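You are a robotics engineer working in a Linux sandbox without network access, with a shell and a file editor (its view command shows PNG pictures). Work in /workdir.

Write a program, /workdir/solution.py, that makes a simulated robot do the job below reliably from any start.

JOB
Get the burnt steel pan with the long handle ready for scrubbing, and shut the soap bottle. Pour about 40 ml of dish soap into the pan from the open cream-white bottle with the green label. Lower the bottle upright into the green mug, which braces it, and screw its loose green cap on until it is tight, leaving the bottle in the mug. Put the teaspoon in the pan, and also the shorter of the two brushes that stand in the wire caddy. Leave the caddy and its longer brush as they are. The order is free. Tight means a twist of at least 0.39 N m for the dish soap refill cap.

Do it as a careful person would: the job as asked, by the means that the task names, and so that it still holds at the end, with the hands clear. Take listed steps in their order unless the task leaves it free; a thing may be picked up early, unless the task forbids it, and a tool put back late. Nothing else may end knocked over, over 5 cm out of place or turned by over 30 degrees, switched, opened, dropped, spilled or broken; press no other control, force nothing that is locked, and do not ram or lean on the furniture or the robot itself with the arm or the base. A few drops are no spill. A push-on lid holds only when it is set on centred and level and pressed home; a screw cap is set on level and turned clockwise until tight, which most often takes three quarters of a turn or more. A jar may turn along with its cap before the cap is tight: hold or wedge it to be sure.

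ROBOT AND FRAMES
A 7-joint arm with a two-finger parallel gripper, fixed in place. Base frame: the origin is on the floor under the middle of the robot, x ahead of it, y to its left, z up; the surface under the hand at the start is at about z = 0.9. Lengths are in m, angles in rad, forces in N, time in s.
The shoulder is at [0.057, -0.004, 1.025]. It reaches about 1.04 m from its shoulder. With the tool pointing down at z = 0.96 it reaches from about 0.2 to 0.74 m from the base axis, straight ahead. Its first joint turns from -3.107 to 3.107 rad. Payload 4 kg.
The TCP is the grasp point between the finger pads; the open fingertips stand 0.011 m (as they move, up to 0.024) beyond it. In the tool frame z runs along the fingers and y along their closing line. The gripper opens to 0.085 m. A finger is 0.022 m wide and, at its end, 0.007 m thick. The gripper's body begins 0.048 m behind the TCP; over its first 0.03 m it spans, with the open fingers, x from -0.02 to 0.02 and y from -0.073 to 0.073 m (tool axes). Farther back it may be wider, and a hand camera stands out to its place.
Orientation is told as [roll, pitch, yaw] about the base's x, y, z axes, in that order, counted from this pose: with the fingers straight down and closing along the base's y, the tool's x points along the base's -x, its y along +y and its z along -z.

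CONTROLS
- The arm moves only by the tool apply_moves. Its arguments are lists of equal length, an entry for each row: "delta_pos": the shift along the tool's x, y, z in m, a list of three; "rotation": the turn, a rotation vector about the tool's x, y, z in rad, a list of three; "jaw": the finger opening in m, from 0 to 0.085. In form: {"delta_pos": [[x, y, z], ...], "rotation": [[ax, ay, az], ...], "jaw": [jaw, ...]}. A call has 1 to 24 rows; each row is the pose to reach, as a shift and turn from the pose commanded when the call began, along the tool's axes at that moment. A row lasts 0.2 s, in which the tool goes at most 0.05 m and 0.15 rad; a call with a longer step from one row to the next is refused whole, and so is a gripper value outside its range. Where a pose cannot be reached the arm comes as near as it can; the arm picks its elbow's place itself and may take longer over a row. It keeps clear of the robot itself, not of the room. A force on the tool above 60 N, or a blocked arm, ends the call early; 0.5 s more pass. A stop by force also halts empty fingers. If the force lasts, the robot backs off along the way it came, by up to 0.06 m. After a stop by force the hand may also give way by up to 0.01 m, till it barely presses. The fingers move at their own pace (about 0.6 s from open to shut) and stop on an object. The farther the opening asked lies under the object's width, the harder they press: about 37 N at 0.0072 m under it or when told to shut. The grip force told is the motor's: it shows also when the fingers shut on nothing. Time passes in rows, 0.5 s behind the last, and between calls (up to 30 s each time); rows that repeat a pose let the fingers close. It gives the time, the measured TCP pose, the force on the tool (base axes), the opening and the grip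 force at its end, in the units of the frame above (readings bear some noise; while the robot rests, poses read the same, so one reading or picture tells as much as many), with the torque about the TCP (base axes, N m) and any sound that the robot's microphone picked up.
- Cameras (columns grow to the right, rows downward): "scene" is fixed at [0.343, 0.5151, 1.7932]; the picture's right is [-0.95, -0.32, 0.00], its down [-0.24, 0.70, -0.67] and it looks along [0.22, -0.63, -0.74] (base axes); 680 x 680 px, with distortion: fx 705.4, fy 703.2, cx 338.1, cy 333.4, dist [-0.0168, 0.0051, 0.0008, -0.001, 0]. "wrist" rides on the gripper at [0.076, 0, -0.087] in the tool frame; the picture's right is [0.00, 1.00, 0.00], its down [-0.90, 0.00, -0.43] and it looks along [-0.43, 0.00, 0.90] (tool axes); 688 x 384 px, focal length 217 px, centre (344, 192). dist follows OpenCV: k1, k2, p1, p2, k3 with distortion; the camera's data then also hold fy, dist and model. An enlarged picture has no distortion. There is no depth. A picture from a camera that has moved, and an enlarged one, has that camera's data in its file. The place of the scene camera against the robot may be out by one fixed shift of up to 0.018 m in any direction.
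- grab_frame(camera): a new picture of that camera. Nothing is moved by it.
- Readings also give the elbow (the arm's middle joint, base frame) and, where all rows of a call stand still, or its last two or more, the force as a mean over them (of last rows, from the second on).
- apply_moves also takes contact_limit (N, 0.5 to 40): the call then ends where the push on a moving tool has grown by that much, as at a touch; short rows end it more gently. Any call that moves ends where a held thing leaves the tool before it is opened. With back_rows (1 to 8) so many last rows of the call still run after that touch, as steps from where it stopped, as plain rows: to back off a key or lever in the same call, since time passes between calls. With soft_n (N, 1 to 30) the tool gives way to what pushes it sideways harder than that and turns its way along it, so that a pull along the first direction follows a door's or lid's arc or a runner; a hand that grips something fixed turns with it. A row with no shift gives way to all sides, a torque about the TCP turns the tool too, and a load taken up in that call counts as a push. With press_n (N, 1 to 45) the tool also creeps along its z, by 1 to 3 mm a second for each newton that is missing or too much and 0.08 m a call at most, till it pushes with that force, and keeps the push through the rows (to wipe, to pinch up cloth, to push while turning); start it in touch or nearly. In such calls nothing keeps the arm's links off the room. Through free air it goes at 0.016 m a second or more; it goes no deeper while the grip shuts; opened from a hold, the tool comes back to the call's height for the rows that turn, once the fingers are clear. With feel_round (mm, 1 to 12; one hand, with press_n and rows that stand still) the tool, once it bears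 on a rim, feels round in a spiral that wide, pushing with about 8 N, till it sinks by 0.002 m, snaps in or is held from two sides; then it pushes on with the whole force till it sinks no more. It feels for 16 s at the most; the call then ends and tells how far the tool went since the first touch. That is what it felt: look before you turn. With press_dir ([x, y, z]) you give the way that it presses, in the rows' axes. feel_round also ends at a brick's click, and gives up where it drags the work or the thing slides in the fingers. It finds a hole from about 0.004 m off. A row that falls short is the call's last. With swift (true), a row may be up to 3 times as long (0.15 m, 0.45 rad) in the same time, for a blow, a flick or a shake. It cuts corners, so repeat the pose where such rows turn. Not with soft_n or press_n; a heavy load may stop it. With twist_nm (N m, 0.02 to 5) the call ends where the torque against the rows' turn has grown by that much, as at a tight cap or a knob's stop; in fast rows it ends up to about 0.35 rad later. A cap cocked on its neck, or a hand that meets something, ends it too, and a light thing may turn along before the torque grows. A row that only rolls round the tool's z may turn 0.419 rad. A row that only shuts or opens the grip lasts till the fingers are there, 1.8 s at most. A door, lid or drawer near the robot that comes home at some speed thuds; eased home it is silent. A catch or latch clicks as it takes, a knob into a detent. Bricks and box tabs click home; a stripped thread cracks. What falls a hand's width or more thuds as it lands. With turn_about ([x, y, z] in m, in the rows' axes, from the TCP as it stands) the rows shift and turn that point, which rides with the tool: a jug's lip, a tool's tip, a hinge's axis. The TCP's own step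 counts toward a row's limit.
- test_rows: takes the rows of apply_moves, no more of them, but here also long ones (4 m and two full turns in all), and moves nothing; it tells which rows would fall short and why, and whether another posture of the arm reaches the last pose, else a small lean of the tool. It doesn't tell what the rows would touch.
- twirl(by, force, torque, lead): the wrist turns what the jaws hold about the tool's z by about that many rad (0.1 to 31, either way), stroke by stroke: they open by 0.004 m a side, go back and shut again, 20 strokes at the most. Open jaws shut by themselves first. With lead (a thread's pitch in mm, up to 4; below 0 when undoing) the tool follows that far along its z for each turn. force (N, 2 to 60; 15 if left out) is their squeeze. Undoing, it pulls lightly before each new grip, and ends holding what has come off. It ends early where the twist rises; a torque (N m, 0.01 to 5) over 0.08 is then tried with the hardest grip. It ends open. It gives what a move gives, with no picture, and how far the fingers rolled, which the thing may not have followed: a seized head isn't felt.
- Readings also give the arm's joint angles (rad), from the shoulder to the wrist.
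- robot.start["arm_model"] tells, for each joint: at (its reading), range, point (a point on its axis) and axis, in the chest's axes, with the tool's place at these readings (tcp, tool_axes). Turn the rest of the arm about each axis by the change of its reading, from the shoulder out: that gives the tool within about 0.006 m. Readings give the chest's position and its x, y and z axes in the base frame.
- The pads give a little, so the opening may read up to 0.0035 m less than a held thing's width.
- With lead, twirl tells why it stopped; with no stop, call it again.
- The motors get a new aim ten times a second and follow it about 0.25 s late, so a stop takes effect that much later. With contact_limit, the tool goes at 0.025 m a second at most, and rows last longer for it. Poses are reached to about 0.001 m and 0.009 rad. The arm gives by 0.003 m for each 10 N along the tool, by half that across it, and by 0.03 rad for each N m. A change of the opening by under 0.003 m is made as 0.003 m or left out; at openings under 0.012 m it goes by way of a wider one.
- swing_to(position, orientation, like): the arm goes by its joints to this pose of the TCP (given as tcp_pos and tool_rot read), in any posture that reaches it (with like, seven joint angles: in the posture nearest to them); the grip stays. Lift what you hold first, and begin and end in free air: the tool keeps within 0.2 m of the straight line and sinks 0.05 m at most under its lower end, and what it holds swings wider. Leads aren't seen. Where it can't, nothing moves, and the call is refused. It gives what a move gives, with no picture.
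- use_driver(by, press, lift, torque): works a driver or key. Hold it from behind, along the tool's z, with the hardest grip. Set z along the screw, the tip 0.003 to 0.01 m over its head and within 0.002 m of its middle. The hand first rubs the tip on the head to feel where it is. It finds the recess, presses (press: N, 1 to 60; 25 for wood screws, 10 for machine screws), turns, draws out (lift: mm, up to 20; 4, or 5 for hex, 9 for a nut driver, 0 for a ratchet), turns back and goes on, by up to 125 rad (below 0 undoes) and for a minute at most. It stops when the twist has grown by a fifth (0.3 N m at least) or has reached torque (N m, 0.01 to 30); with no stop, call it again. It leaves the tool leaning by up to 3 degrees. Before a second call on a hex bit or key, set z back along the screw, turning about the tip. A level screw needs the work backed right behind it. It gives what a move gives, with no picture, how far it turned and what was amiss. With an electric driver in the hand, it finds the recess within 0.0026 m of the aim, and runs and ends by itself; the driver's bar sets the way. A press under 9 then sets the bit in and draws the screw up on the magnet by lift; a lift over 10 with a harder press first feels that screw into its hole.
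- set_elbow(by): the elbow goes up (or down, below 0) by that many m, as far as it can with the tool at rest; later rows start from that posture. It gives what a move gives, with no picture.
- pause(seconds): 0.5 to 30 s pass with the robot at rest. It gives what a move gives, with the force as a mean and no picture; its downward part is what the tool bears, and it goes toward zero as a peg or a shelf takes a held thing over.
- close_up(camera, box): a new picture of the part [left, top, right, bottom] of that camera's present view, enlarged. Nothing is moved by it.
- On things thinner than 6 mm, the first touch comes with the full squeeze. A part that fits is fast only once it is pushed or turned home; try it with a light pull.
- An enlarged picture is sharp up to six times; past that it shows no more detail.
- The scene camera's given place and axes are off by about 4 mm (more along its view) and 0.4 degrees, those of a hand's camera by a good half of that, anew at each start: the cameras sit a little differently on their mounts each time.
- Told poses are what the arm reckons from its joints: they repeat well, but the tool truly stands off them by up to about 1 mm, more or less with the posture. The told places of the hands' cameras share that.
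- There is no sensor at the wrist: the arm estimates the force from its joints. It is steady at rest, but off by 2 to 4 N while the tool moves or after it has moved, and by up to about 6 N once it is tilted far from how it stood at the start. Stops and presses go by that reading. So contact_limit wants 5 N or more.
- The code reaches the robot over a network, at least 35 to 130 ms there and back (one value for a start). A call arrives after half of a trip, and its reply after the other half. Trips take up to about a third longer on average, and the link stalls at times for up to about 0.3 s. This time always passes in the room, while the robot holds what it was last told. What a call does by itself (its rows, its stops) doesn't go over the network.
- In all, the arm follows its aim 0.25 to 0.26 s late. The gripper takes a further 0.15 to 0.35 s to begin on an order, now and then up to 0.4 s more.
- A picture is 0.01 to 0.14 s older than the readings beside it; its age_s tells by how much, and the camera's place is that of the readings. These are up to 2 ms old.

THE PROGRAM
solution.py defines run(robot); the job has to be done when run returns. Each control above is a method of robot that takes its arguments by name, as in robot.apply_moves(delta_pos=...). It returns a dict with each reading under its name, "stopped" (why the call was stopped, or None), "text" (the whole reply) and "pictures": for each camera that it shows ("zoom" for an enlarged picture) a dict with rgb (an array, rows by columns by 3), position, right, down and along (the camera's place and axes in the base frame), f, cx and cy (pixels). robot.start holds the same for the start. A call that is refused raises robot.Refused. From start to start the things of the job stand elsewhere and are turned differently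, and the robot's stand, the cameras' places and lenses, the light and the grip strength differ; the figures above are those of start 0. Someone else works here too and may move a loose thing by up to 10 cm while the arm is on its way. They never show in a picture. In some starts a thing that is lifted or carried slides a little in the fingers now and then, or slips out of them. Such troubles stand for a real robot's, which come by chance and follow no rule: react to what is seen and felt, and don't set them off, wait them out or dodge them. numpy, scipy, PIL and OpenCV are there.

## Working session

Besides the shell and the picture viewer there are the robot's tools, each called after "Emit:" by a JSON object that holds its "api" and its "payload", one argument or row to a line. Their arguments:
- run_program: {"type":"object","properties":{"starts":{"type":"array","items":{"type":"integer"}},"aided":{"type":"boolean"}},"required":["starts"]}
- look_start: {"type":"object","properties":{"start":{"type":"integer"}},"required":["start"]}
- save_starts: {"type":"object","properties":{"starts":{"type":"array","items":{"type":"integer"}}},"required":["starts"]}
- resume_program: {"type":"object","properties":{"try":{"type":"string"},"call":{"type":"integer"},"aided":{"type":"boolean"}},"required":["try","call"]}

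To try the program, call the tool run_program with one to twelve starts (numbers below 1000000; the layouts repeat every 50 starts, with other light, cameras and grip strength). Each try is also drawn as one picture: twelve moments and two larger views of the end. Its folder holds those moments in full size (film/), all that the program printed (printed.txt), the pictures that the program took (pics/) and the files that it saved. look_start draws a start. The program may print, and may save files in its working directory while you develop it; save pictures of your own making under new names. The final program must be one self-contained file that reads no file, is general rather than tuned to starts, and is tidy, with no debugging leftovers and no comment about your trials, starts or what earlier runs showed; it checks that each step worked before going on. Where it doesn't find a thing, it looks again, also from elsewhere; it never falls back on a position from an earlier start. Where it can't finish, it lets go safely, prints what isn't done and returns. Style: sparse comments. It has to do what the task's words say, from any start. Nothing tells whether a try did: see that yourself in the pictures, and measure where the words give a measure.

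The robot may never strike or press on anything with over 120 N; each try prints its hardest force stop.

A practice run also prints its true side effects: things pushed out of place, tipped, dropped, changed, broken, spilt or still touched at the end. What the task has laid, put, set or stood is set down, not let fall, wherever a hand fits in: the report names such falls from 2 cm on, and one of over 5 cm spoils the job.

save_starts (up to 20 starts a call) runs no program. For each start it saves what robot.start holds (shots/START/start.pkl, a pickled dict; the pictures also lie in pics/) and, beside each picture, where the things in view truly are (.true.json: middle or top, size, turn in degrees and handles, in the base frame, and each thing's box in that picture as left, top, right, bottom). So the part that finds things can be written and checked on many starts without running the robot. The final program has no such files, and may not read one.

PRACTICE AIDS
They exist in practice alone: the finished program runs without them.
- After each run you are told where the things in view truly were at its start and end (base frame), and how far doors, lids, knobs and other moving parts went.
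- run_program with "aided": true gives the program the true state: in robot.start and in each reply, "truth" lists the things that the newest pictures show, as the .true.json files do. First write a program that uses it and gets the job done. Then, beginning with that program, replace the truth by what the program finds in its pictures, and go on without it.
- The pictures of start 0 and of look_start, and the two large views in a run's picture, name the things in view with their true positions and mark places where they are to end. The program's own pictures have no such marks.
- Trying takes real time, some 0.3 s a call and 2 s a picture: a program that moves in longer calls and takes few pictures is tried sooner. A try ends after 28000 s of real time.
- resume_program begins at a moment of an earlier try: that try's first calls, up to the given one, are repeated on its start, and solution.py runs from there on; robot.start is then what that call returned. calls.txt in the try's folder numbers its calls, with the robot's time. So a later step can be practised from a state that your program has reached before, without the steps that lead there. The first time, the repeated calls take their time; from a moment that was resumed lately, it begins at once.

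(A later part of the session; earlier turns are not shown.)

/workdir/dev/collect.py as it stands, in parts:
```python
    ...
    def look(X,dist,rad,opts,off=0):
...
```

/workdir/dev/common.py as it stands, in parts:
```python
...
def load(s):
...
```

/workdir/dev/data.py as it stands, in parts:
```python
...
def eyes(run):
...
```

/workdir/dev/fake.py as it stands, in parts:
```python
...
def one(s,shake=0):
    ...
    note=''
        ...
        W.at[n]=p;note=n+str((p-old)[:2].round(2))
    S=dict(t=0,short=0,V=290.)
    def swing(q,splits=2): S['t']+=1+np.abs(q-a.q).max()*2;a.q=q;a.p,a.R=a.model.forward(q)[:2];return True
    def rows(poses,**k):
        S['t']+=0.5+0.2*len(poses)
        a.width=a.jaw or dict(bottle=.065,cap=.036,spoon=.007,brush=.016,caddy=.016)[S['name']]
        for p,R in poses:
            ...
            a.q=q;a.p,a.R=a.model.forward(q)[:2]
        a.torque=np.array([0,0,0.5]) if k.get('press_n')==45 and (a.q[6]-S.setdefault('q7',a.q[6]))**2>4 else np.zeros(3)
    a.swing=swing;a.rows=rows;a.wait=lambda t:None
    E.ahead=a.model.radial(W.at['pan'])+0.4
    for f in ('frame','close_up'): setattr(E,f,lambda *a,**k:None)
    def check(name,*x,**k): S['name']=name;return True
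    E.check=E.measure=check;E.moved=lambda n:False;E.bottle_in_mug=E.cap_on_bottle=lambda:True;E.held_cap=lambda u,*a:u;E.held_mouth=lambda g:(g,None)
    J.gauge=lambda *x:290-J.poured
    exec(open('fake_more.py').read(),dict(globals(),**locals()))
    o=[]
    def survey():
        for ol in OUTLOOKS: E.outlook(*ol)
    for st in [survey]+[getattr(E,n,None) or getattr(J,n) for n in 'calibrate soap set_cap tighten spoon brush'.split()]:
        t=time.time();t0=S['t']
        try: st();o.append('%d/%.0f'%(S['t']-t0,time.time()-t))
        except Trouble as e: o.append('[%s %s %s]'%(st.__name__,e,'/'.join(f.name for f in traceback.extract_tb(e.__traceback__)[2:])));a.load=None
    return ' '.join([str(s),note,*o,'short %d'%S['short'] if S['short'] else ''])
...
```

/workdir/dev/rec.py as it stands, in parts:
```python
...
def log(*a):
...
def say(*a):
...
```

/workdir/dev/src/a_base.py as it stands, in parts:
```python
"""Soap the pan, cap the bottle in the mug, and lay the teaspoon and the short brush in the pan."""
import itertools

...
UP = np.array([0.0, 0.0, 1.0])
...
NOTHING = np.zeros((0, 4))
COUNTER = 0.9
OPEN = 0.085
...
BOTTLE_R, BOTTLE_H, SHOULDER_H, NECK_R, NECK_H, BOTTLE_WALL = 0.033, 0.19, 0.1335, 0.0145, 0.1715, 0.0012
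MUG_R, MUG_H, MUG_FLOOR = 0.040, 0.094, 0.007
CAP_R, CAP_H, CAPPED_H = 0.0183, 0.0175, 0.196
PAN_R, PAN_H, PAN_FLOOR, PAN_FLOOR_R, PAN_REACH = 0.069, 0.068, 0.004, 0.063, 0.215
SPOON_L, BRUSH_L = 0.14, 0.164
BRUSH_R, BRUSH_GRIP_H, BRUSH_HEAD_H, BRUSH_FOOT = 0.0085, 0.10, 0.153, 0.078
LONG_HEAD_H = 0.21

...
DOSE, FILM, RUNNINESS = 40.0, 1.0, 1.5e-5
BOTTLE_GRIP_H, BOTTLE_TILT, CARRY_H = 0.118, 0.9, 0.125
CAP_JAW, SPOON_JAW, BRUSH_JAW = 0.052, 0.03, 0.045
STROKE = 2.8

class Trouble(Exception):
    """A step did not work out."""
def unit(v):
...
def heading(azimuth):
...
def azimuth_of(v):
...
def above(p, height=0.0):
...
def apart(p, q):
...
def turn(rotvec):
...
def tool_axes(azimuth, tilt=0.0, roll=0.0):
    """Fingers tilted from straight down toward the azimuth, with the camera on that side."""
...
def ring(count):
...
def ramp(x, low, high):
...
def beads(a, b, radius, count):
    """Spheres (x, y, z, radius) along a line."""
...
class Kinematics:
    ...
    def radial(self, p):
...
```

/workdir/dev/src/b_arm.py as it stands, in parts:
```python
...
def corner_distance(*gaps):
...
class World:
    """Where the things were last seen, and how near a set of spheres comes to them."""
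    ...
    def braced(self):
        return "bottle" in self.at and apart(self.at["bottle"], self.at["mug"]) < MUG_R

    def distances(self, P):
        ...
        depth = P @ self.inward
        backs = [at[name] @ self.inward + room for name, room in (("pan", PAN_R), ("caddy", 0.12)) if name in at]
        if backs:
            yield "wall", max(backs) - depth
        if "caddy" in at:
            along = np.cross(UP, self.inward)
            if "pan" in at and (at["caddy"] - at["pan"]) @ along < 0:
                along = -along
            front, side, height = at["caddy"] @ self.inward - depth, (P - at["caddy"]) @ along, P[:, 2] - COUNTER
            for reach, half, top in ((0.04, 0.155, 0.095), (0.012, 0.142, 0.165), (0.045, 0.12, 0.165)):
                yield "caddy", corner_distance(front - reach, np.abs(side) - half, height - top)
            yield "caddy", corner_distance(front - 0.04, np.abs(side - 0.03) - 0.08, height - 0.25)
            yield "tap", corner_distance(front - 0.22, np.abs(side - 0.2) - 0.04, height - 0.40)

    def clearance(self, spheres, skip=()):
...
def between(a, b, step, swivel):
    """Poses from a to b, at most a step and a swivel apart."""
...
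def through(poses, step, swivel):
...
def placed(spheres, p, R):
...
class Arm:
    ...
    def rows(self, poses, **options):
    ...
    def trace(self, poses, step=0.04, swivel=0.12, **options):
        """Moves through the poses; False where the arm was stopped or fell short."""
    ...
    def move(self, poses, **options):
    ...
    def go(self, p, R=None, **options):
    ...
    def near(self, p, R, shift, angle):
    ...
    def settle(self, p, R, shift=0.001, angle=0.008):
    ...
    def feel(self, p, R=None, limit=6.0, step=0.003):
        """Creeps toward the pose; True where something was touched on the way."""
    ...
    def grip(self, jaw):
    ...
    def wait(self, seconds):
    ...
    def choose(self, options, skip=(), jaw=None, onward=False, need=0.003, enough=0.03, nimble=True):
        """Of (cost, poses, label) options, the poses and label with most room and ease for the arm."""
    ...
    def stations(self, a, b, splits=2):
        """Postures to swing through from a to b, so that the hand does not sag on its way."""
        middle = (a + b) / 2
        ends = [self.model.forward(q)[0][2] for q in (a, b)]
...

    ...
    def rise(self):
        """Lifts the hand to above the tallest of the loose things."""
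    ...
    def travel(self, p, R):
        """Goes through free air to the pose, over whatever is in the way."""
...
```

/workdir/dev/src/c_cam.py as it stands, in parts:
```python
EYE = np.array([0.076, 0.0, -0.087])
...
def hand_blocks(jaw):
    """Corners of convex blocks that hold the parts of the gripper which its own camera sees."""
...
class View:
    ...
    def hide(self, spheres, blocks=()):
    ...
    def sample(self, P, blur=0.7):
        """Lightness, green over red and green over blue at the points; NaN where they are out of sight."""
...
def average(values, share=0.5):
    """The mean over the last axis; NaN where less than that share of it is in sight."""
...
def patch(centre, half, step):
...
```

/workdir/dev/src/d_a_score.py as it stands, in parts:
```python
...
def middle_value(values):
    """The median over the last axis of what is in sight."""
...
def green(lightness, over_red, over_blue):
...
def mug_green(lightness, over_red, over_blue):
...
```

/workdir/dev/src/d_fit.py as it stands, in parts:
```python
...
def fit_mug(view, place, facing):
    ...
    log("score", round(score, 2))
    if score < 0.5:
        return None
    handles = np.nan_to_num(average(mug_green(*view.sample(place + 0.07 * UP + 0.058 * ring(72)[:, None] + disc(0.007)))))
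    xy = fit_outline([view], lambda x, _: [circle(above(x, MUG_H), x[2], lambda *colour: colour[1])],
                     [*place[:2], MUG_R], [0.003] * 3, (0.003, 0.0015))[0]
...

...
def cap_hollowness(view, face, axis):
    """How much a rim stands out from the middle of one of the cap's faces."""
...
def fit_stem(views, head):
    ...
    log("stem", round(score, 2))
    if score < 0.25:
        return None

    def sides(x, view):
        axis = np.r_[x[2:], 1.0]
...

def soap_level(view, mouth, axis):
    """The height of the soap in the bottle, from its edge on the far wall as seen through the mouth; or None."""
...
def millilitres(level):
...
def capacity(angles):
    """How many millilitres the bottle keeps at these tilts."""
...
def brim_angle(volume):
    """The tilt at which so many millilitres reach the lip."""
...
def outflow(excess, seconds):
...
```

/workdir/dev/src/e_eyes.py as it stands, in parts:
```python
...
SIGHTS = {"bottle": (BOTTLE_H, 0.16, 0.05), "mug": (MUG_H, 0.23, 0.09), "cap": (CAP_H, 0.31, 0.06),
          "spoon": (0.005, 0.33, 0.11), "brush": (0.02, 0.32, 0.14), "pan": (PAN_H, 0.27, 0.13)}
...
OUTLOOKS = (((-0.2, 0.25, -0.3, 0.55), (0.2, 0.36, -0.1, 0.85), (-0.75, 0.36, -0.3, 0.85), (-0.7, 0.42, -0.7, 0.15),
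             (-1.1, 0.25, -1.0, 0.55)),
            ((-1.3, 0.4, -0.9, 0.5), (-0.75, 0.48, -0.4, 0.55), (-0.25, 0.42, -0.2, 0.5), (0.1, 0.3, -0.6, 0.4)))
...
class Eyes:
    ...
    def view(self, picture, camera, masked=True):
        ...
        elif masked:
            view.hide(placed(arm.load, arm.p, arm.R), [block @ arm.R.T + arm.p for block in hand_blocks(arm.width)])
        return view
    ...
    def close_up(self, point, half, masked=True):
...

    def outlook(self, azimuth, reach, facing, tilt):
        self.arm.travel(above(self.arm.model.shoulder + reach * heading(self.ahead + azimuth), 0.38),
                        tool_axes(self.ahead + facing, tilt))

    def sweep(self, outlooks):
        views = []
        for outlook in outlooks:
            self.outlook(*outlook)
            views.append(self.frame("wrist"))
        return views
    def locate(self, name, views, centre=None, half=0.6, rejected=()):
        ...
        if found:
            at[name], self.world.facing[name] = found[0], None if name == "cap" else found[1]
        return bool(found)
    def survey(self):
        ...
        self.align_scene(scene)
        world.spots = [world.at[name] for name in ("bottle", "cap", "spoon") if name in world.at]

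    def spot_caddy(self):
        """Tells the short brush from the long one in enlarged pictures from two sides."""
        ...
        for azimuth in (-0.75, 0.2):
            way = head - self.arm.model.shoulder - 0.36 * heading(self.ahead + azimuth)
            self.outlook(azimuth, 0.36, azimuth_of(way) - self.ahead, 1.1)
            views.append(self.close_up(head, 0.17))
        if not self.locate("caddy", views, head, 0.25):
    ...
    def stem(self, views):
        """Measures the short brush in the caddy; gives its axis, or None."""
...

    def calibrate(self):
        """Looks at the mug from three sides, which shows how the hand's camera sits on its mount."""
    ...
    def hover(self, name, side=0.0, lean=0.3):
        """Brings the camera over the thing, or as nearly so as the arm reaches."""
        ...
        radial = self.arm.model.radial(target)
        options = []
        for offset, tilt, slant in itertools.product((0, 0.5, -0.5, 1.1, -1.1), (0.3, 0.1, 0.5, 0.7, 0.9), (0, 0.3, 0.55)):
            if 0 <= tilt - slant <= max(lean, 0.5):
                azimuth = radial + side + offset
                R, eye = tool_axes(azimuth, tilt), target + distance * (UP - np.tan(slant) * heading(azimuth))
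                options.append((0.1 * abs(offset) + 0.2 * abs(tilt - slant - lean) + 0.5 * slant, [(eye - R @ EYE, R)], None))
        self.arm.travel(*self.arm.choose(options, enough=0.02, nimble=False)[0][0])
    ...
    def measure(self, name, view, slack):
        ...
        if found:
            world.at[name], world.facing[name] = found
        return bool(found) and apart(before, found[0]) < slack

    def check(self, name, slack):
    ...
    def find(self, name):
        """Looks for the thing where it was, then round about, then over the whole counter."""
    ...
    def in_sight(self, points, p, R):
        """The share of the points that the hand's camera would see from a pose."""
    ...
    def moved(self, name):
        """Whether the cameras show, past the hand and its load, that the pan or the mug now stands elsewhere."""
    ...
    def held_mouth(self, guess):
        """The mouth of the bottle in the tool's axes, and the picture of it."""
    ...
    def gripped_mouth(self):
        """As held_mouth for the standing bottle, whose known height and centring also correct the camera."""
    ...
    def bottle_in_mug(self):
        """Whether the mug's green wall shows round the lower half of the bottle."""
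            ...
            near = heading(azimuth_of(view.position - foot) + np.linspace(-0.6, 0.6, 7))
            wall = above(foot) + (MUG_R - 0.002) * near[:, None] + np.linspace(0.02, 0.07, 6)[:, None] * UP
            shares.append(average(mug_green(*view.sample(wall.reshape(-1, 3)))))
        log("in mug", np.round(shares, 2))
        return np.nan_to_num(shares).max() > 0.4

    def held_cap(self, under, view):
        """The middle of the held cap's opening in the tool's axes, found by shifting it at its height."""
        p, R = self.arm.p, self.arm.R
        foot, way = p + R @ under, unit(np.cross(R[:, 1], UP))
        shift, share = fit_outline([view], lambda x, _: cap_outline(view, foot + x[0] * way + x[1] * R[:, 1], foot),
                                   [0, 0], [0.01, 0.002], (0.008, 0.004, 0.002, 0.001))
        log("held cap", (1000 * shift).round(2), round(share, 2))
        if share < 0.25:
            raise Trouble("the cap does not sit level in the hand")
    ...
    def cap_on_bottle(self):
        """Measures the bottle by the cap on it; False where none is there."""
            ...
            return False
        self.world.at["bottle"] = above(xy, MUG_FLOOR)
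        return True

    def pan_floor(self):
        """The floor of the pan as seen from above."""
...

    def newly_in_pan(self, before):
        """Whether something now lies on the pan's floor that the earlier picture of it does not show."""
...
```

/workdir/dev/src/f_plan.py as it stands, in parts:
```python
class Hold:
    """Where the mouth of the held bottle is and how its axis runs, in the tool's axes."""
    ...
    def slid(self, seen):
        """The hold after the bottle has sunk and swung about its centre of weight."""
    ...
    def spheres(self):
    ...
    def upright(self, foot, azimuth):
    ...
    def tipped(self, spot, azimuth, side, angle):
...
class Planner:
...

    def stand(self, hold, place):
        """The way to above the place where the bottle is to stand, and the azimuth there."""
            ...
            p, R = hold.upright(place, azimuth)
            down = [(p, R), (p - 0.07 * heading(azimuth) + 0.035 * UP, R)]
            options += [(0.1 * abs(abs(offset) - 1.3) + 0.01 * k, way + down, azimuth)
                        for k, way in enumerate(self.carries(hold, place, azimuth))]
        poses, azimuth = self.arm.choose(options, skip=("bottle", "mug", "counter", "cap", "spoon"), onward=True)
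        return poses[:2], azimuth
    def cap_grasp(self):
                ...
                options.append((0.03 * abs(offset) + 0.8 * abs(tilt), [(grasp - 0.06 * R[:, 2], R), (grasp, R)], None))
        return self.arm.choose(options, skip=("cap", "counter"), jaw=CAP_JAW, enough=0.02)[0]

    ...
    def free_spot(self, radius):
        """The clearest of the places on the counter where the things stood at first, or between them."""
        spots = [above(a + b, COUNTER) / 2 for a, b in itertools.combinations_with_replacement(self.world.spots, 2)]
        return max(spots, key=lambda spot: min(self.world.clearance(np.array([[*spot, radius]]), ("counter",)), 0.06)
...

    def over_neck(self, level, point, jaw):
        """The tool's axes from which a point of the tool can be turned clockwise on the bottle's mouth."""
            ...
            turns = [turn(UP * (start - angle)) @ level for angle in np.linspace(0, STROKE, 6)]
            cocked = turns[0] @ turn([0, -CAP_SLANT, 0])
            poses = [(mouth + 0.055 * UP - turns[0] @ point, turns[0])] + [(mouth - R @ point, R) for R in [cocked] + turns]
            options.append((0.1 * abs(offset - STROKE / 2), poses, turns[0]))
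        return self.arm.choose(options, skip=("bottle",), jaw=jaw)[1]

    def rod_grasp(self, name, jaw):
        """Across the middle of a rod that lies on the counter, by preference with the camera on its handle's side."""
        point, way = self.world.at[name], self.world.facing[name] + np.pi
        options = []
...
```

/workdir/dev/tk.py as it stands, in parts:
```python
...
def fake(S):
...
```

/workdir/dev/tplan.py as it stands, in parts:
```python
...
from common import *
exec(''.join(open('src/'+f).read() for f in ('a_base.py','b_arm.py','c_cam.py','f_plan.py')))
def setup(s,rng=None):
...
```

```bash
cd /workdir/dev; cp -r src src_old; cat > src/g_job.py <<'E'


class Job:
    def __init__(self, robot):
        self.world = World()
        self.arm = Arm(robot, self.world)
        self.eyes = Eyes(robot, self.arm, self.world)
        self.plan = Planner(self.arm, self.world)
        self.held = self.rest = self.hold = self.full = self.floor = None
        self.poured, self.eagerness = 0.0, 6.0

    def close_in(self, name, ready, grasp):
        """Goes from the ready pose to the grasp, as long as the thing is seen to stay where it was."""
        arm, world = self.arm, self.world
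        planned = world.at[name]
        for share in (1 / 3, 2 / 3, 1.0) if name == "bottle" else (1.0,):
            if not self.eyes.check(name, 0.007):
                return False
            p = ready[0] + share * (grasp[0] - ready[0]) + (world.at[name] - planned) * [1, 1, 0]
            if arm.feel(p, grasp[1], limit=12.0, step=0.005):
                return False
        arm.settle(p, grasp[1])
        return self.eyes.check(name, 0.007)

    def clasp(self, name):
        arm = self.arm
        arm.grip(0.0)
        self.held, self.rest = name, (arm.p, arm.R)
        if not self.holding():
            raise Trouble(f"the fingers did not close on the {name}")

    def holding(self):
        return abs(self.arm.width - WIDTHS[self.held]) < 0.0045

    def take(self, name, ready, grasp):
        self.arm.grip(JAWS[name])
        self.arm.travel(*ready)
        if not self.close_in(name, ready, grasp):
            self.arm.go(*ready, step=0.02)
            raise Trouble(f"the {name} was not where the hand went for it")
        self.clasp(name)

    def lift(self, poses, step=0.015):
        if not self.arm.trace(poses, step=step) or not self.holding():
            raise Trouble(f"the {self.held} did not come up with the hand")
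        self.world.at.pop(self.held, None)

    def release(self):
        """Opens the fingers and draws them back."""
        arm = self.arm
        arm.grip(max(JAWS[self.held], min(arm.width + 0.01, OPEN)))
        self.world.at[self.held] = above(arm.p)
        self.held, arm.load = None, NOTHING
        clear = arm.p - 0.08 * arm.R[:, 2]
        arm.go(clear, step=0.02) or arm.go(clear, step=0.02)

    def put_down(self):
        """Sets the held thing down on a free spot of the counter."""
        arm = self.arm
        spot = self.plan.free_spot(0.04)
        if self.held == "bottle":
            way, azimuth = self.plan.stand(self.hold, spot, ("counter",))
            arm.move(way, step=0.025, swivel=0.09)
            p, R = self.hold.upright(spot - 0.01 * UP, azimuth)
        else:
            over, (p, R) = self.plan.set_down(self.rest, spot, JAWS[self.held])
            arm.travel(*over)
        arm.feel(p - 0.001 * UP, R, limit=7.0, step=0.005)
        self.release()

    def let_go(self):
        """Frees the hand after a trouble and lifts it clear."""
        arm = self.arm
        arm.wait(1.0)
        if self.held and self.holding() and apart(arm.p, self.rest[0]) > 0.02:
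            with contextlib.suppress(Trouble):
                self.put_down()
        if self.held:
            if arm.width > 0.003:
                arm.feel(np.r_[arm.p[:2], self.rest[0][2]], limit=7.0, step=0.005)
            self.release()
        arm.rise()
        arm.grip(OPEN)

    def gauge(self, seen, view):
        level = soap_level(view, self.arm.p + self.arm.R @ seen, self.arm.R @ self.hold.axis)
        return level and millilitres(level)

    def take_bottle(self):
        """Grips the standing bottle and reads how much has been poured from it."""
        self.eyes.find("bottle")
        self.take("bottle", *self.plan.bottle_grasp())
        seen, view = self.eyes.gripped_mouth()
        self.hold = Hold(seen, self.arm.R.T @ UP)
        self.arm.load = self.hold.spheres()
        volume = self.gauge(seen, view)
        if volume is None:
            raise Trouble("the soap in the bottle is not seen")
        self.full = self.full or volume
        self.poured = self.full - volume
        say("standing", round(volume, 1), round(self.poured, 1))

    def regard_bottle(self):
        """Whether the bottle has kept its place in the fingers, and the millilitres in it."""
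        seen, view = self.eyes.held_mouth(self.hold.seen)
        steady = np.linalg.norm(seen - self.hold.seen) < 0.002
        log("held", (1000 * (seen - self.hold.seen)).round(1))
        if not steady:
            self.hold = self.hold.slid(seen)
            self.arm.load = self.hold.spheres()
        return steady, self.gauge(seen, view)

    def carry(self, poses, name, radius):
        """Carries the bottle along the poses, with a look at the goal from the last one that shows it."""
        arm = self.arm
        path = through([(arm.p, arm.R)] + poses, 0.025, 0.09)
        rim = self.world.at[name] + SIGHTS[name][0] * UP + radius * ring(16)
        shares = np.array([self.eyes.in_sight(rim, *pose) for pose in path])
        last = np.flatnonzero(shares >= min(0.7, shares.max()))[-1]
        arm.move(path[:last + 1])
        if self.eyes.moved(name):
            raise Trouble(f"the {name} has been moved")
        arm.move(path[last:])

    def slant(self):
        return np.arccos(min((self.arm.R @ self.hold.axis)[2], 1.0))

    def tip(self, stance, wanted):
        """Holds the bottle over its brim for as long as the wanted millilitres need; gives the excess and the time."""
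        arm, volume = self.arm, self.full - self.poured
        brim = brim_angle(volume)
        angle = brim_angle(volume + self.eagerness - optimize.brentq(lambda x: outflow(x, 3.9) - wanted, 1, 300))

        def rolled(angles):
            return [self.hold.tipped(*stance, a) for a in angles]

        try:
            self.carry(rolled(np.linspace(0, brim - 0.25, 15)), "pan", PAN_R)
            arm.move(rolled([brim - 0.15, brim - 0.06, brim]))
            arm.trace(rolled([angle]))
            excess = max(volume - capacity(self.slant()) + self.eagerness, 1.0)
            seconds = 0.9 + 0.2 * np.arange(20)
            count = int(np.abs(outflow(excess, seconds) - wanted).argmin())
            self.poured += outflow(excess, seconds[count])
            back = through([(arm.p, arm.R)] + rolled(self.slant() - 0.1 * np.arange(1, 6)), 0.04, 0.14)[1:6]
            arm.rows([(arm.p, arm.R)] * count + back)
        finally:
            arm.trace(rolled(np.linspace(max(self.slant() - 0.1, 0.0), 0, 10)))
        arm.wait(1.0)
        return excess, seconds[count]

    def pour(self):
        """Pours dose by dose; False where the reading is in doubt or the bottle needs a new grip."""
        first = self.hold
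        for _ in range(8):
            poured, lacking = self.poured, DOSE + FILM - self.poured
            if lacking < 3.5:
                return True
            way, stance = self.plan.pour(self.hold, brim_angle(self.full - poured) + 0.12)
            self.arm.move(way, step=0.025, swivel=0.09)
            steady, before = self.regard_bottle()
            if np.linalg.norm(self.hold.seen - first.seen) > 0.015:
                break
            if not steady:
                continue
            excess, seconds = self.tip(stance, min(lacking, 34.0))
            steady, after = self.regard_bottle()
            say("dose", stance[2], round(excess), round(seconds, 1), round(self.poured - poured), before and round(before, 1), after and round(after, 1), steady)
            if not (steady and before and after):
                break
            self.poured = poured + before - after
            self.eagerness += optimize.brentq(lambda x: outflow(x, seconds) - max(before - after, 2.0), 1, 500) - excess
        return False

    def stand_in_mug(self):
        """Lowers the bottle till it stands, trying round about where it meets the mug's rim."""
        arm, place = self.arm, above(self.world.at["mug"], MUG_FLOOR)
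        way, azimuth = self.plan.stand(self.hold, place, ("counter", "mug", "cap", "spoon"))
        self.carry(way, "mug", MUG_R)
        for ahead, aside in ((0, 0), (1, 0), (-1, 0), (0, 1), (0, -1), (2, 0), (-2, 0)):
            self.regard_bottle()
            spot = place + 0.004 * turn(azimuth * UP) @ [ahead, aside, 0]
            over = self.hold.upright(above(spot, MUG_H + 0.01), azimuth)
            arm.settle(*over)
            arm.feel(*self.hold.upright(above(spot, -0.004), azimuth), limit=7.0, step=0.005)
            log("foot", (arm.p + arm.R @ self.hold.foot).round(4))
            if not self.holding():
                break
            if (arm.p + arm.R @ self.hold.foot)[2] < COUNTER + 0.02:
                return
            arm.go(*over, step=0.01)
        raise Trouble("the bottle does not go down into the mug")

    def soap(self):
        self.eyes.find("pan")
        if not self.world.braced():
            self.eyes.find("mug")
        self.take_bottle()
        measured = self.world.braced() and self.poured > DOSE - 3
        if not measured:
            self.lift([(above(self.arm.p, BOTTLE_GRIP_H + CARRY_H), self.arm.R)])
            measured = self.pour()
            self.stand_in_mug()
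        self.release()
        if not self.eyes.bottle_in_mug():
            self.arm.rise()
            self.eyes.find("mug")
            raise Trouble("the bottle does not stand in the mug")
        if not measured:
            raise Trouble("the dose is not measured out")

    def right_cap(self):
        """Finds the cap and, where it has fallen over, turns it till it lies on its opening."""
        for _ in range(5):
            self.arm.grip(OPEN)
            self.eyes.find("cap")
            opening = self.eyes.cap_opening()
            if opening[2] < -0.5:
                return
            grasp, rest = self.plan.cap_turn(opening)
            self.take("cap", *grasp)
            self.lift([(self.arm.p + 0.05 * UP, self.arm.R)])
            self.rest = rest
            self.put_down()
        raise Trouble("the cap does not come to lie on its opening")

    def slip_on(self, under, R):
        """Feels for the neck's rim, hooks the slanted cap over it and levels it; gives the opening's place, or None."""
        arm, mouth = self.arm, self.world.at["bottle"] + BOTTLE_H * UP
        way = unit(R[:, 0] * [1, 1, 0])

        def pose(ahead, height, slant=0.0):
            slanted = R @ turn([0, -slant, 0])
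            return mouth + ahead * way + height * UP - slanted @ under, slanted

        if not arm.feel(*pose(0.005, 0.008), step=0.005) and not arm.feel(*pose(0.005, -0.006), step=0.002):
            return None
        under = under + (mouth - arm.p - arm.R @ under)[2] * R.T @ UP
        arm.go(*pose(0.0, 0.012), step=0.01) or arm.go(*pose(0.0, 0.012))
        under = self.eyes.held_cap(under)
        arm.move([pose(0.004, 0.012, CAP_SLANT)])
        hooked = [pose(0.004, 0.001, CAP_SLANT)] * 2 + [pose(-0.0025, -0.001, 0.92 * CAP_SLANT)] * 2
        arm.trace(hooked + [pose(-0.0025, -0.005), pose(0.0, -0.007), pose(0.0, -0.016)], 0.002, 0.05, contact_limit=7.0)
        say("cap on", (1000 * (arm.p + arm.R @ under - mouth)).round(1), (1000 * under).round(1))
        return arm.p + arm.R @ under if (arm.p + arm.R @ under - mouth)[2] < -0.006 else None

    def set_cap(self):
        """Puts the cap on the neck and gives it its first turn."""
        arm, world = self.arm, self.world
        self.eyes.find("bottle")
        self.right_cap()
        self.take("cap", *self.plan.cap_grasp())
        level, under = arm.R, self.eyes.held_cap(arm.R.T @ (world.at["cap"] - arm.p) * [1, 0, 1])
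        self.lift([(arm.p - 0.05 * arm.R[:, 2], arm.R)])
        arm.load = np.array([[*(under + level.T @ UP * CAP_H / 2), CAP_R + 0.002]])
        R = self.plan.over_neck(level, under, CAP_SLANT)
        arm.travel(world.at["bottle"] + (BOTTLE_H + 0.055) * UP - R @ under, R)
        for _ in range(3):
            if not self.eyes.check("bottle", 0.02):
                raise Trouble("the bottle's mouth is not seen under the cap")
            centre = self.slip_on(under, R)
            if centre is not None:
                turns = [turn(-angle * UP) for angle in np.linspace(0.2, STROKE, 14)]
                arm.rows([(centre + T @ (arm.p - centre), T @ arm.R) for T in turns], press_n=15, press_dir=(-arm.R.T @ UP).tolist())
                return self.release()
            arm.settle(world.at["bottle"] + (BOTTLE_H + 0.055) * UP - R @ under, R, 0.003, 0.02)
        raise Trouble("the cap does not go on the neck")

    def rub_round(self, top, R, twists):
        """One stroke with the fingertips on the cap, whose push also holds the bottle fast; True once it is tight."""
        arm, turned = self.arm, 0.0
        arm.grip(0.024)
        arm.settle(top + 0.031 * UP, R)
        arm.feel(top + 0.015 * UP, R, step=0.002)
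        arm.rows([(arm.p, arm.R)] * 8, press_n=45)
        lowest = arm.p[2] - 0.004
        while turned < STROKE - 0.01 and arm.p[2] > lowest and apart(arm.p, top) < 0.004:
            idle = min(np.median(twists[:8] or 0.0), 0.05)
            turned = min(turned + (0.14 if max(twists[-2:], default=0.0) > idle + 0.2 else 0.28), STROKE)
            shift = np.r_[0.25 * (top - arm.p)[:2], np.clip(0.00025 * (arm.force[2] - PRESS), -0.002, 0.002)]
            arm.rows(between((arm.p, arm.R), (arm.p + shift, turn(-turned * UP) @ R), 0.01, 0.08))
            twists.append(arm.torque[2])
            log("twist", arm.torque, arm.force.round(1), (1000 * (arm.p - top)).round(1))
            if len(twists) > 5 and np.median(twists[-6:]) > idle + TIGHT:
                return True
        return False

    def cap(self):
        arm, world, twists = self.arm, self.world, []
        if not world.braced():
            raise Trouble("the bottle does not stand in the mug")
        if "cap" not in world.at or apart(world.at["cap"], world.at["bottle"]) > 0.03:
            self.set_cap()
        R = self.plan.over_neck(tool_axes(0.0), np.array([0.0, 0.0, 0.03]), 0.0)
        for _ in range(4):
            arm.grip(JAWS["cap"])
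            arm.travel(world.at["bottle"] + (CAPPED_H + 0.07) * UP, R)
            if not self.eyes.cap_on_bottle():
                self.set_cap()
                continue
            top = world.at["bottle"] + CAPPED_H * UP
            tight = self.rub_round(top, R, twists)
            arm.go(arm.p + 0.045 * UP, step=0.01) or arm.go(top + 0.06 * UP)
            say("twists", np.round(twists[-7:], 2), len(twists))
            if tight:
                return arm.grip(OPEN)
        raise Trouble("the cap was not felt to get tight")

    def take_rod(self, name):
        """Picks the spoon or the brush off the counter; gives its middle and the way to its head in the tool's axes."""
        arm, world = self.arm, self.world
        self.eyes.find(name)
        self.take(name, *self.plan.rod_grasp(name))
        middle, way = above(world.at[name], SIGHTS[name][0]) - arm.p, heading(world.facing[name])
        self.lift([(arm.p + 0.05 * UP, arm.R)])
        return arm.R.T @ middle * [1, 0, 1], unit(arm.R.T @ way * [1, 0, 1])

    def draw_brush(self, axis):
        """Draws the short brush out of the caddy, forward from under the long one; gives the same as take_rod."""
        arm, inward = self.arm, self.world.inward
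        left = np.cross(UP, inward)
        R = tool_axes(azimuth_of(inward), 1.42, -0.6 * axis @ left)
        p = above(self.world.at["caddy"], BRUSH_GRIP_H) - 0.014 * R[:, 2]
        self.world.at.pop("brush", None)
        arm.grip(JAWS["brush"])
        arm.move([(p - 0.06 * inward, R)])
        if arm.feel(p, R, limit=10.0, step=0.005) and not arm.near(p, R, 0.004, 0.05):
            arm.go(p - 0.08 * inward, R, step=0.02)
            raise Trouble("the way to the brush is blocked")
        arm.grip(0.024)
        self.clasp("brush")
        leant = turn(-0.06 * left) @ R
        self.lift([(p + 0.03 * axis, R), (p + 0.066 * axis - 0.006 * inward, leant),
                   (p + 0.085 * axis - 0.025 * inward, leant)], step=0.005)
        self.rest = above(p, 0.03), tool_axes(0.0)
        arm.move([(arm.p - 0.1 * inward + 0.02 * UP, arm.R)], step=0.02)
        return np.array([0.0, 0.0, 0.014]), unit(R.T @ axis * [1, 0, 1])

    def lay(self, end, along, slope, aside):
        """Stands the held rod's end on the pan's floor and lets it lean on the rim."""
        arm = self.arm
        for _ in range(3):
            over, (p, R) = self.plan.lay(end, along, slope, aside, JAWS[self.held])
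            arm.travel(*over)
            if not self.eyes.moved("pan"):
                arm.feel(p + 0.025 * UP, R, limit=8.0, step=0.005) or arm.feel(p, R, limit=5.0)
                log("laid", (arm.p - p).round(4), bool(arm.stopped), arm.width)
                if not self.holding() or (arm.p[2] < p[2] + 0.03 and not self.eyes.moved("pan")):
                    return self.release()
                arm.move([over], step=0.02)
            self.eyes.find("pan")
        raise Trouble(f"the {self.held} does not go down into the pan")

    def stowed(self, name):
        """Whether the thing, let go of over the pan, has come to lie in it since the last look."""
        at, before = self.world.at, self.floor
        self.arm.grip(OPEN)
        self.floor = self.eyes.pan_floor()
        if before is None or name not in at or apart(at[name], at["pan"]) > 0.1 or not differ(before, self.floor):
            return False
        del at[name]
        return True

    def spoon(self):
        if self.stowed("spoon"):
            return
        middle, way = self.take_rod("spoon")
        along = way * np.sign(way[0])
        self.arm.load = beads(middle - 0.06 * along, middle + 0.03 * along, 0.008, 8)
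        self.lay(middle - (SPOON_L / 2 - 0.003) * along, along, 0.6, -0.022)
        if not self.stowed("spoon"):
            raise Trouble("the spoon is not seen in the pan")

    def brush(self):
        if self.stowed("brush"):
            return
        axis = self.eyes.standing_brush()
        middle, way = self.take_rod("brush") if axis is None else self.draw_brush(axis)
        along = way * np.sign(way[0])
        self.arm.load = np.vstack([beads(middle - 0.07 * way, middle + 0.02 * way, BRUSH_R, 8), [*(middle + 0.054 * way), 0.023]])
        self.lay(middle - BRUSH_L / 2 * along, along, 0.5, 0.01)
        if not self.stowed("brush"):
            raise Trouble("the brush is not seen in the pan")

    def attempt(self, step, tries):
        """Runs a step till it works; gives the last trouble where it never does."""
        troubles = (Trouble, self.arm.robot.Refused)
        for _ in range(tries):
            try:
                return step()
            except troubles as trouble:
                last = trouble
                say("TROUBLE", step.__name__, trouble, (self.arm.stopped or "")[:60])
            with contextlib.suppress(*troubles):
                self.let_go()
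        return last


def run(robot):
    job = Job(robot)
    trouble = job.attempt(job.eyes.survey, 3)
    if trouble:
        print(f"Nothing is done: {trouble}.")
        return
    for step, tries, task in ((job.soap, 10, "pouring the soap and standing the bottle in the mug"),
                              (job.cap, 6, "screwing the cap on"), (job.spoon, 6, "putting the teaspoon in the pan"),
                              (job.brush, 6, "putting the short brush in the pan")):
        trouble = job.attempt(step, tries)
        if trouble:
            print(f"Not done: {task} ({trouble}).")
    job.attempt(job.let_go, 1)
E
python - <<'E'
def sub(f,*pairs):
    s=open('src/'+f).read()
    for a,b in pairs:
        assert a in s,(f,a)
        s=s.replace(a,b)
    open('src/'+f,'w').write(s)
sub('a_base.py',("import itertools","import contextlib\nimport itertools"),
 ("CAP_JAW, SPOON_JAW, BRUSH_JAW = 0.052, 0.03, 0.045\nSTROKE = 2.8",'''CAP_SLANT, STROKE, PRESS, TIGHT = 0.27, 2.8, 53.0, 0.39
JAWS = {"bottle": OPEN, "cap": 0.052, "spoon": 0.026, "brush": 0.038}
WIDTHS = {"bottle": 0.065, "cap": 0.036, "spoon": 0.0075, "brush": 0.016}'''),
 ("BRUSH_R, BRUSH_GRIP_H, BRUSH_HEAD_H, BRUSH_FOOT = 0.0085, 0.10, 0.153, 0.078\nLONG_HEAD_H = 0.21","BRUSH_R, BRUSH_GRIP_H, BRUSH_HEAD_H, LONG_HEAD_H = 0.0085, 0.101, 0.153, 0.21"))
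sub('f_plan.py',("jaw=CAP_JAW",'jaw=JAWS["cap"]'),("above(a + b, COUNTER) / 2","(a + b) / 2"),
 ("def stand(self, hold, place):","def stand(self, hold, place, skip):"),
 ('skip=("bottle", "mug", "counter", "cap", "spoon"), onward','skip, onward'),
 ("(p - 0.07 * heading(azimuth) + 0.035 * UP, R)","(p - 0.08 * R[:, 2], R)"),
 ("def over_neck(self, level, point, jaw):","def over_neck(self, level, point, slant):"),("turn([0, -CAP_SLANT, 0])","turn([0, -slant, 0])"),
 ('skip=("bottle",), jaw=jaw)[1]','skip=("bottle",), jaw=JAWS["cap"])[1]'),
 ("def rod_grasp(self, name, jaw):","def rod_grasp(self, name):"),
 ("point, way = self.world.at[name], self.world.facing[name] + np.pi","point, way, jaw = self.world.at[name], self.world.facing[name] + np.pi, JAWS[name]"))
sub('b_arm.py',('''        return "bottle" in self.at and apart(self.at["bottle"], self.at["mug"]) < MUG_R
''','''        return {"bottle", "mug"} <= set(self.at) and apart(self.at["bottle"], self.at["mug"]) < MUG_R

    def note(self, name, place, facing):
        """Takes in a sighting; the mug goes with the bottle that stands in it."""
        if name == "bottle" and self.braced():
            self.at["mug"] = above(place + (self.at["mug"] - place) * 0.002 / max(apart(self.at["mug"], place), 0.002))
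        self.at[name], self.facing[name] = place, facing

    def along(self):
        """The direction along the wall from the pan toward the caddy."""
        left = np.cross(UP, self.inward)
        return left * np.sign((self.at["caddy"] - self.at["pan"]) @ left)
'''),
 ('''        backs = [at[name] @ self.inward + room for name, room in (("pan", PAN_R), ("caddy", 0.12)) if name in at]
        if backs:
            yield "wall", max(backs) - depth
        if "caddy" in at:
            along = np.cross(UP, self.inward)
            if "pan" in at and (at["caddy"] - at["pan"]) @ along < 0:
                along = -along
            front, side, height = at["caddy"] @ self.inward - depth, (P - at["caddy"]) @ along, P[:, 2] - COUNTER
            for reach, half, top in ((0.04, 0.155, 0.095), (0.012, 0.142, 0.165), (0.045, 0.12, 0.165)):
                yield "caddy", corner_distance(front - reach, np.abs(side) - half, height - top)
            yield "caddy", corner_distance(front - 0.04, np.abs(side - 0.03) - 0.08, height - 0.25)
            yield "tap", corner_distance(front - 0.22, np.abs(side - 0.2) - 0.04, height - 0.40)
''','''        yield "wall", max(at["pan"] @ self.inward + PAN_R, at["caddy"] @ self.inward + 0.12) - depth
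        front, side, height = at["caddy"] @ self.inward - depth, (P - at["caddy"]) @ self.along(), P[:, 2] - COUNTER
        for reach, half, top in ((0.04, 0.155, 0.095), (0.012, 0.142, 0.165), (0.045, 0.12, 0.165)):
            yield "caddy", corner_distance(front - reach, np.abs(side) - half, height - top)
        yield "caddy", corner_distance(front - 0.04, np.abs(side - 0.03) - 0.08, height - 0.25)
        yield "tap", corner_distance(front - 0.22, np.abs(side - 0.2) - 0.04, height - 0.40)
'''))
s=open('src/e_eyes.py').read();a=s.index("    def newly_in_pan");open('src/e_eyes.py','w').write(s[:a].rstrip()+'\n')
sub('e_eyes.py',
 ('placed(arm.load, arm.p, arm.R), [block','placed(arm.load + [0, 0, 0, 0.004], arm.p, arm.R), [block'),
 ('''at[name], self.world.facing[name] = found[0], None if name == "cap" else found[1]''','''self.world.note(name, found[0], None if name == "cap" else found[1])'''),
 ("            world.at[name], world.facing[name] = found\n","            world.note(name, *found)\n"),
 ('''[world.at[name] for name in ("bottle", "cap", "spoon") if name in world.at]''','''[world.at[name] for name in ("bottle", "mug", "cap", "spoon") if name in world.at]'''),
 ('''            wall = above(foot) + (MUG_R - 0.002) * near[:, None] + np.linspace(0.02, 0.07, 6)[:, None] * UP
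            shares.append(average(mug_green(*view.sample(wall.reshape(-1, 3)))))''','''            wall = above(foot) + (MUG_R - 0.003) * near[:, None] + np.linspace(0.012, 0.045, 6)[:, None] * UP
            shares.append(average(ramp(green(*view.sample(wall.reshape(-1, 3))), 0.06, 0.15)))'''),
 ("return np.nan_to_num(shares).max() > 0.4","return np.nan_to_num(shares).max() > 0.55"),
 ("def held_cap(self, under, view):","def held_cap(self, under):"),
 ('''unit(np.cross(R[:, 1], UP))
''','''unit(np.cross(R[:, 1], UP))
        view = self.close_up(foot + CAP_H / 2 * UP, 0.035, masked=False)
        view.hide(NOTHING, [block @ R.T + p for block in hand_blocks(self.arm.width)])
'''),("if share < 0.25:","if share < 0.4:"),
 ('''        self.world.at["bottle"] = above(xy, MUG_FLOOR)
''','''        self.world.note("bottle", above(xy, MUG_FLOOR), None)
'''),
 ('''    def held_cap(''','''    def cap_opening(self):
        """The way that the loose cap's opening faces."""
        place, facing = self.world.at["cap"], self.world.facing["cap"]
        middle, axis = above(place, CAP_H / 2), UP
        if facing is not None:
            middle, options = above(place, CAP_R), []
            for end, aside, tilt in itertools.product((0, np.pi), (0, 0.4, -0.4), (0.7, 1.0)):
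                R, axis = tool_axes(facing + end + aside, tilt), -heading(facing + end)
                eye = middle - 0.15 * heading(facing + end + aside) + 0.2 * UP
                options.append((0.5 * abs(aside), [(eye - R @ EYE, R)], axis))
                R = tool_axes(facing + end + aside + np.pi, tilt - 1.0)
                options.append((0.5 * abs(aside), [(eye - R @ EYE, R)], axis))
            (pose,), axis = self.arm.choose(options, nimble=False)
            self.arm.travel(*pose)
        hollowness = cap_hollowness(self.close_up(middle, 0.05), middle + CAP_H / 2 * axis, axis)
        say("hollow", round(hollowness, 2), facing)
        return axis if hollowness > 0.65 else -axis

    def held_cap('''),
 ('''    def calibrate(self):''','''    def standing_brush(self):
        """The axis of the short brush from two near pictures; None where it is not in the caddy."""
        world, views = self.world, []
        side = np.cross(UP, world.inward) @ world.along()
        for offset, back, height, tilt in ((0.5, 0.2, 0.25, 1.35), (0.0, 0.17, 0.18, 1.5)):
            azimuth = azimuth_of(world.inward) + side * offset
            R = tool_axes(azimuth, tilt)
            self.arm.travel(above(world.at["caddy"], height) - back * heading(azimuth) - R @ EYE, R)
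            views.append(self.close_up(above(world.at["caddy"], 0.15), 0.1))
        return self.stem(views)

    def calibrate(self):'''))
sub('d_fit.py',('''def soap_level(''','''def differ(before, after):
    """Whether something lies on the pan's floor in one map of it and not in the other."""
    inside = np.linalg.norm(patch(0, 0.06, 0.001), axis=1).reshape(121, 121) < 0.057
    old, new = (ndimage.gaussian_filter(floor[0], 1.0) for floor in (before, after))
    new = new - middle_value((new - old)[inside])
    change = np.maximum(new - ndimage.maximum_filter(old, 5), ndimage.minimum_filter(old, 5) - new)
    log("in pan", np.sum(inside & (change > 0.12)))
    return np.sum(inside & (change > 0.12)) > 400


def soap_level('''),("    if score < 0.25:\n        return None\n\n    def sides","    if score < 0.5:\n        return None\n\n    def sides"))
E
cat > ed.py <<'E'
def sub(f,*pairs):
    f=f if '/' in f else '/workdir/dev/src/'+f
    s=open(f).read()
    for a,b in pairs:
        assert a in s,(f,a)
        s=s.replace(a,b)
    open(f,'w').write(s)
E
cat fake_more.py; sed -n 1,25p tplan.py
```

```text
import sys,time
from common import *
exec(''.join(open('src/'+f).read() for f in ('a_base.py','b_arm.py','c_cam.py','f_plan.py')))
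def setup(s,rng=None):
    d,T=load(s)
    class Rb: start=d
    W=World();a=Arm(Rb,W)
    g=lambda n:np.array(T[n]['centre']);y=lambda n:np.radians(T[n]['yaw'])
    br=g('coconut fibre pot brush');n=y('coconut fibre pot brush')-np.radians(130)
    W.inward=heading(n);left=np.cross(UP,W.inward)
    W.at=dict(bottle=above(g('dish soap refill bottle')),mug=above(g('used mug')-0.019*heading(y('used mug'))),pan=above(g('burnt milk pan')-0.075*heading(y('burnt milk pan'))),spoon=above(g('used teaspoon')),caddy=above(br+0.01*W.inward-0.006*left),cap=above(br-0.283*W.inward-0.285*left))
    W.facing=dict(mug=y('used mug'),pan=y('burnt milk pan'),spoon=y('used teaspoon'))
    return W,a
def goto(a,poses,skip,jaw=None,onward=True):
    path=through([(a.p,a.R)]*onward+poses,0.04,0.12)[onward:]
    r,Q=a.room(path,skip,jaw,a.q if onward else None)
    if Q is None: return 'LOST'
    a.q=Q[-1];a.p,a.R=poses[-1]
    return '%3d/%.2f/%.2f'%(r*1000,min(a.model.margin(q) for q in Q),np.abs(Q[:,5]).min())
if __name__=='__main__':
  for s in eval(sys.argv[1]):
    W,a=setup(s);P=Planner(a,W);o=[];t=time.time()
    try:
        g=P.bottle_grasp();o+=['g %.1f'%wrap(azimuth_of(g[0][1][:,2])-P.radial(g[1][0])),goto(a,g,('bottle',),OPEN,False)]
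        H=Hold(0.072*Hold.SQUARE,Hold.SQUARE);a.load=H.spheres();a.width=0.065
```

```bash
cd /workdir/dev; export OMP_NUM_THREADS=1; python - <<'E'
from ed import *
sub('./fake.py',("a.width=a.jaw or dict(bottle=.065,cap=.036,spoon=.007,brush=.016,caddy=.016)[S['name']]","a.width=a.jaw or WIDTHS[S['name']];a.stopped=None"),
("""        a.torque=np.array([0,0,0.5]) if k.get('press_n')==45 and (a.q[6]-S.setdefault('q7',a.q[6]))**2>4 else np.zeros(3)
""","""            if S['name']=='cap' and a.jaw==0 and k.get('contact_limit')==6.0 and (a.p+a.R@a.load[0,:3])[2]<1.097+CAP_H/2: a.stopped='touch';return
        S['rub']=S.get('rub',0)+(a.jaw==0.024);a.torque=np.array([0,0,0.5*(S['rub']>19)]);a.force=np.array([0,0,53.])
"""),("S=dict(t=0,","S=dict(name='',t=0,"),
("def check(name,*x,**k): S['name']=name;return True","""def check(name,*x,**k):
        S['name']=name
        if name=='bottle': W.at[name]=above(W.at[name],MUG_FLOOR*W.braced())
        return True
    def stem(v): S['name']='brush';return unit(UP+0.08*np.cross(UP,W.inward)-0.02*W.inward)
    E.stem=stem;W.facing['cap']=None;E.cap_opening=lambda:-UP;E.gripped_mouth=lambda:(0.072*Hold.SQUARE,None);E.pan_floor=lambda:E.find('pan') or 1
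    globals()['differ']=lambda a,b:True;W.spots=[W0.at[n] for n in ('bottle','mug','cap','spoon')]"""),
("for ol in OUTLOOKS: E.outlook(*ol)","""for ol in OUTLOOKS[0]: E.outlook(*ol)
        E.locate=lambda *a:True;E.spot_caddy();E.find('mug')
        for offset, tilt in ((1.57, 0.1), (0, 0.7), (-1.57, 0.1)): E.hover("mug", offset, tilt)"""),
("    E.ahead=a.model.radial(W.at['pan'])+0.4\n",""),
("'calibrate soap set_cap tighten spoon brush'","'soap cap spoon brush'"),("a.load=None","a.load=NOTHING;J.held=None"))
E
time python fake.py "range(0,50,3)" 2>&1 | tail -20
```

```text
0  [survey a pose is out of reach spot_caddy/outlook/travel] 64/2 [cap the cap does not go on the neck set_cap] 31/1 [brush there is no room for the hand lay/lay/choose] 
3  48/1 66/2 [cap the cap does not go on the neck set_cap] 28/0 [brush there is no room for the hand lay/lay/choose] 
6  50/1 66/2 [cap the cap does not go on the neck set_cap] 30/1 [brush there is no room for the hand lay/lay/choose] 
9  [survey a pose is out of reach spot_caddy/outlook/travel] 64/2 [cap the cap does not go on the neck set_cap] 33/1 [brush there is no room for the hand lay/lay/choose] 
12  [survey a pose is out of reach spot_caddy/outlook/travel] 63/3 [cap the cap does not go on the neck set_cap] 28/0 [brush there is no room for the hand lay/lay/choose] 
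15  45/1 64/3 [cap the cap does not go on the neck set_cap] 33/1 [brush there is no room for the hand lay/lay/choose] 
18  46/1 64/3 [cap the cap does not go on the neck set_cap] 33/1 [brush there is no room for the hand lay/lay/choose] 
21  49/1 66/3 [cap the cap does not go on the neck set_cap] 28/0 [brush there is no room for the hand lay/lay/choose] 
24  49/1 63/3 [cap the cap does not go on the neck set_cap] 35/1 [brush there is no room for the hand lay/lay/choose] 
27  49/1 65/3 [cap the cap does not go on the neck set_cap] 33/1 [brush there is no room for the hand lay/lay/choose] 
30  46/1 65/3 [cap the cap does not go on the neck set_cap] 27/1 [brush there is no room for the hand lay/lay/choose] 
33  48/1 65/3 [cap the cap does not go on the neck set_cap] 31/1 [brush there is no room for the hand lay/lay/choose] 
36  49/1 64/3 [cap the cap does not go on the neck set_cap] 27/0 [brush there is no room for the hand lay/lay/choose] 
39  [survey a pose is out of reach spot_caddy/outlook/travel] 64/3 [cap the cap does not go on the neck set_cap] 33/1 [brush there is no room for the hand lay/lay/choose] 
42  [survey a pose is out of reach spot_caddy/outlook/travel] 62/3 [cap the cap does not go on the neck set_cap] 30/1 [brush there is no room for the hand lay/lay/choose] 
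45  [survey a pose is out of reach spot_caddy/outlook/travel] 62/3 [cap the cap does not go on the neck set_cap] 35/1 [brush there is no room for the hand lay/lay/choose] 
48  48/1 66/3 [cap the cap does not go on the neck set_cap] 36/1 [brush there is no room for the hand lay/lay/choose] 
real	0m47.957s
user	1m27.734s
sys	0m0.241s
```

```bash
cd /workdir/dev; export OMP_NUM_THREADS=1; python - <<'E'
from ed import *
sub('./fake.py',("S['name']=='cap' and a.jaw==0","J.held=='cap' and a.jaw==0"),("WIDTHS[S['name']]","WIDTHS[J.held or S['name']]"))
sub('g_job.py',("self.lay(middle - BRUSH_L / 2 * along, along, 0.5, 0.01)","self.lay(middle - (BRUSH_L / 2 - 0.003) * along + [0, 0, 0.007], along, 0.5, 0.01)"),("0.054 * way), 0.023]","0.054 * way), 0.02]"))
sub('e_eyes.py',('''            way = head - self.arm.model.shoulder - 0.36 * heading(self.ahead + azimuth)
            self.outlook(azimuth, 0.36, azimuth_of(way) - self.ahead, 1.1)
''','''            options = []
            for reach, height, tilt in itertools.product((0.36, 0.3), (0.36, 0.32), (1.1, 0.9, 0.7)):
                p = above(self.arm.model.shoulder + reach * heading(self.ahead + azimuth), height)
                options.append((1.0 - reach - height - 0.25 * tilt, [(p, tool_axes(azimuth_of(head - p), tilt))], None))
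            self.arm.travel(*self.arm.choose(options, nimble=False)[0][0])
'''),('''    def outlook(self, azimuth, reach, facing, tilt):
        self.arm.travel(above(self.arm.model.shoulder + reach * heading(self.ahead + azimuth), 0.38),
                        tool_axes(self.ahead + facing, tilt))

''',''),('''        for outlook in outlooks:
            self.outlook(*outlook)
''','''        for azimuth, reach, facing, tilt in outlooks:
            self.arm.travel(above(self.arm.model.shoulder + reach * heading(self.ahead + azimuth), 0.38),
                            tool_axes(self.ahead + facing, tilt))
'''),("arm.load + [0, 0, 0, 0.004]","arm.load + [0, 0, 0, 0.006]"))
sub('./fake.py',("for ol in OUTLOOKS[0]: E.outlook(*ol)","E.sweep(OUTLOOKS[0]);E.sweep(OUTLOOKS[1])"))
E
time python fake.py "range(0,50)" x 2>&1 | tail -30
```

```text
0  [survey there is no room for the hand spot_caddy/choose] 62/4 84/2 30/1 36/1 
9  [survey there is no room for the hand spot_caddy/choose] 63/5 84/2 31/1 41/2 
11  [survey there is no room for the hand spot_caddy/choose] 63/5 85/2 28/1 40/2 
14  58/1 64/3 79/1 25/0 [brush no free way was found lay/travel] 
17  [survey there is no room for the hand spot_caddy/choose] 62/3 91/2 26/1 40/1 
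20  [survey there is no room for the hand spot_caddy/choose] 61/3 87/1 34/1 43/1 
22  [survey there is no room for the hand spot_caddy/choose] 63/5 85/2 32/1 41/2 
39  [survey there is no room for the hand spot_caddy/choose] 63/4 84/2 31/1 40/1 
42  [survey there is no room for the hand spot_caddy/choose] 61/3 88/2 28/1 43/2 
43  60/1 64/2 84/1 32/1 [brush there is no room for the hand lay/lay/choose] 
real	3m33.241s
user	6m58.612s
sys	0m0.427s
```

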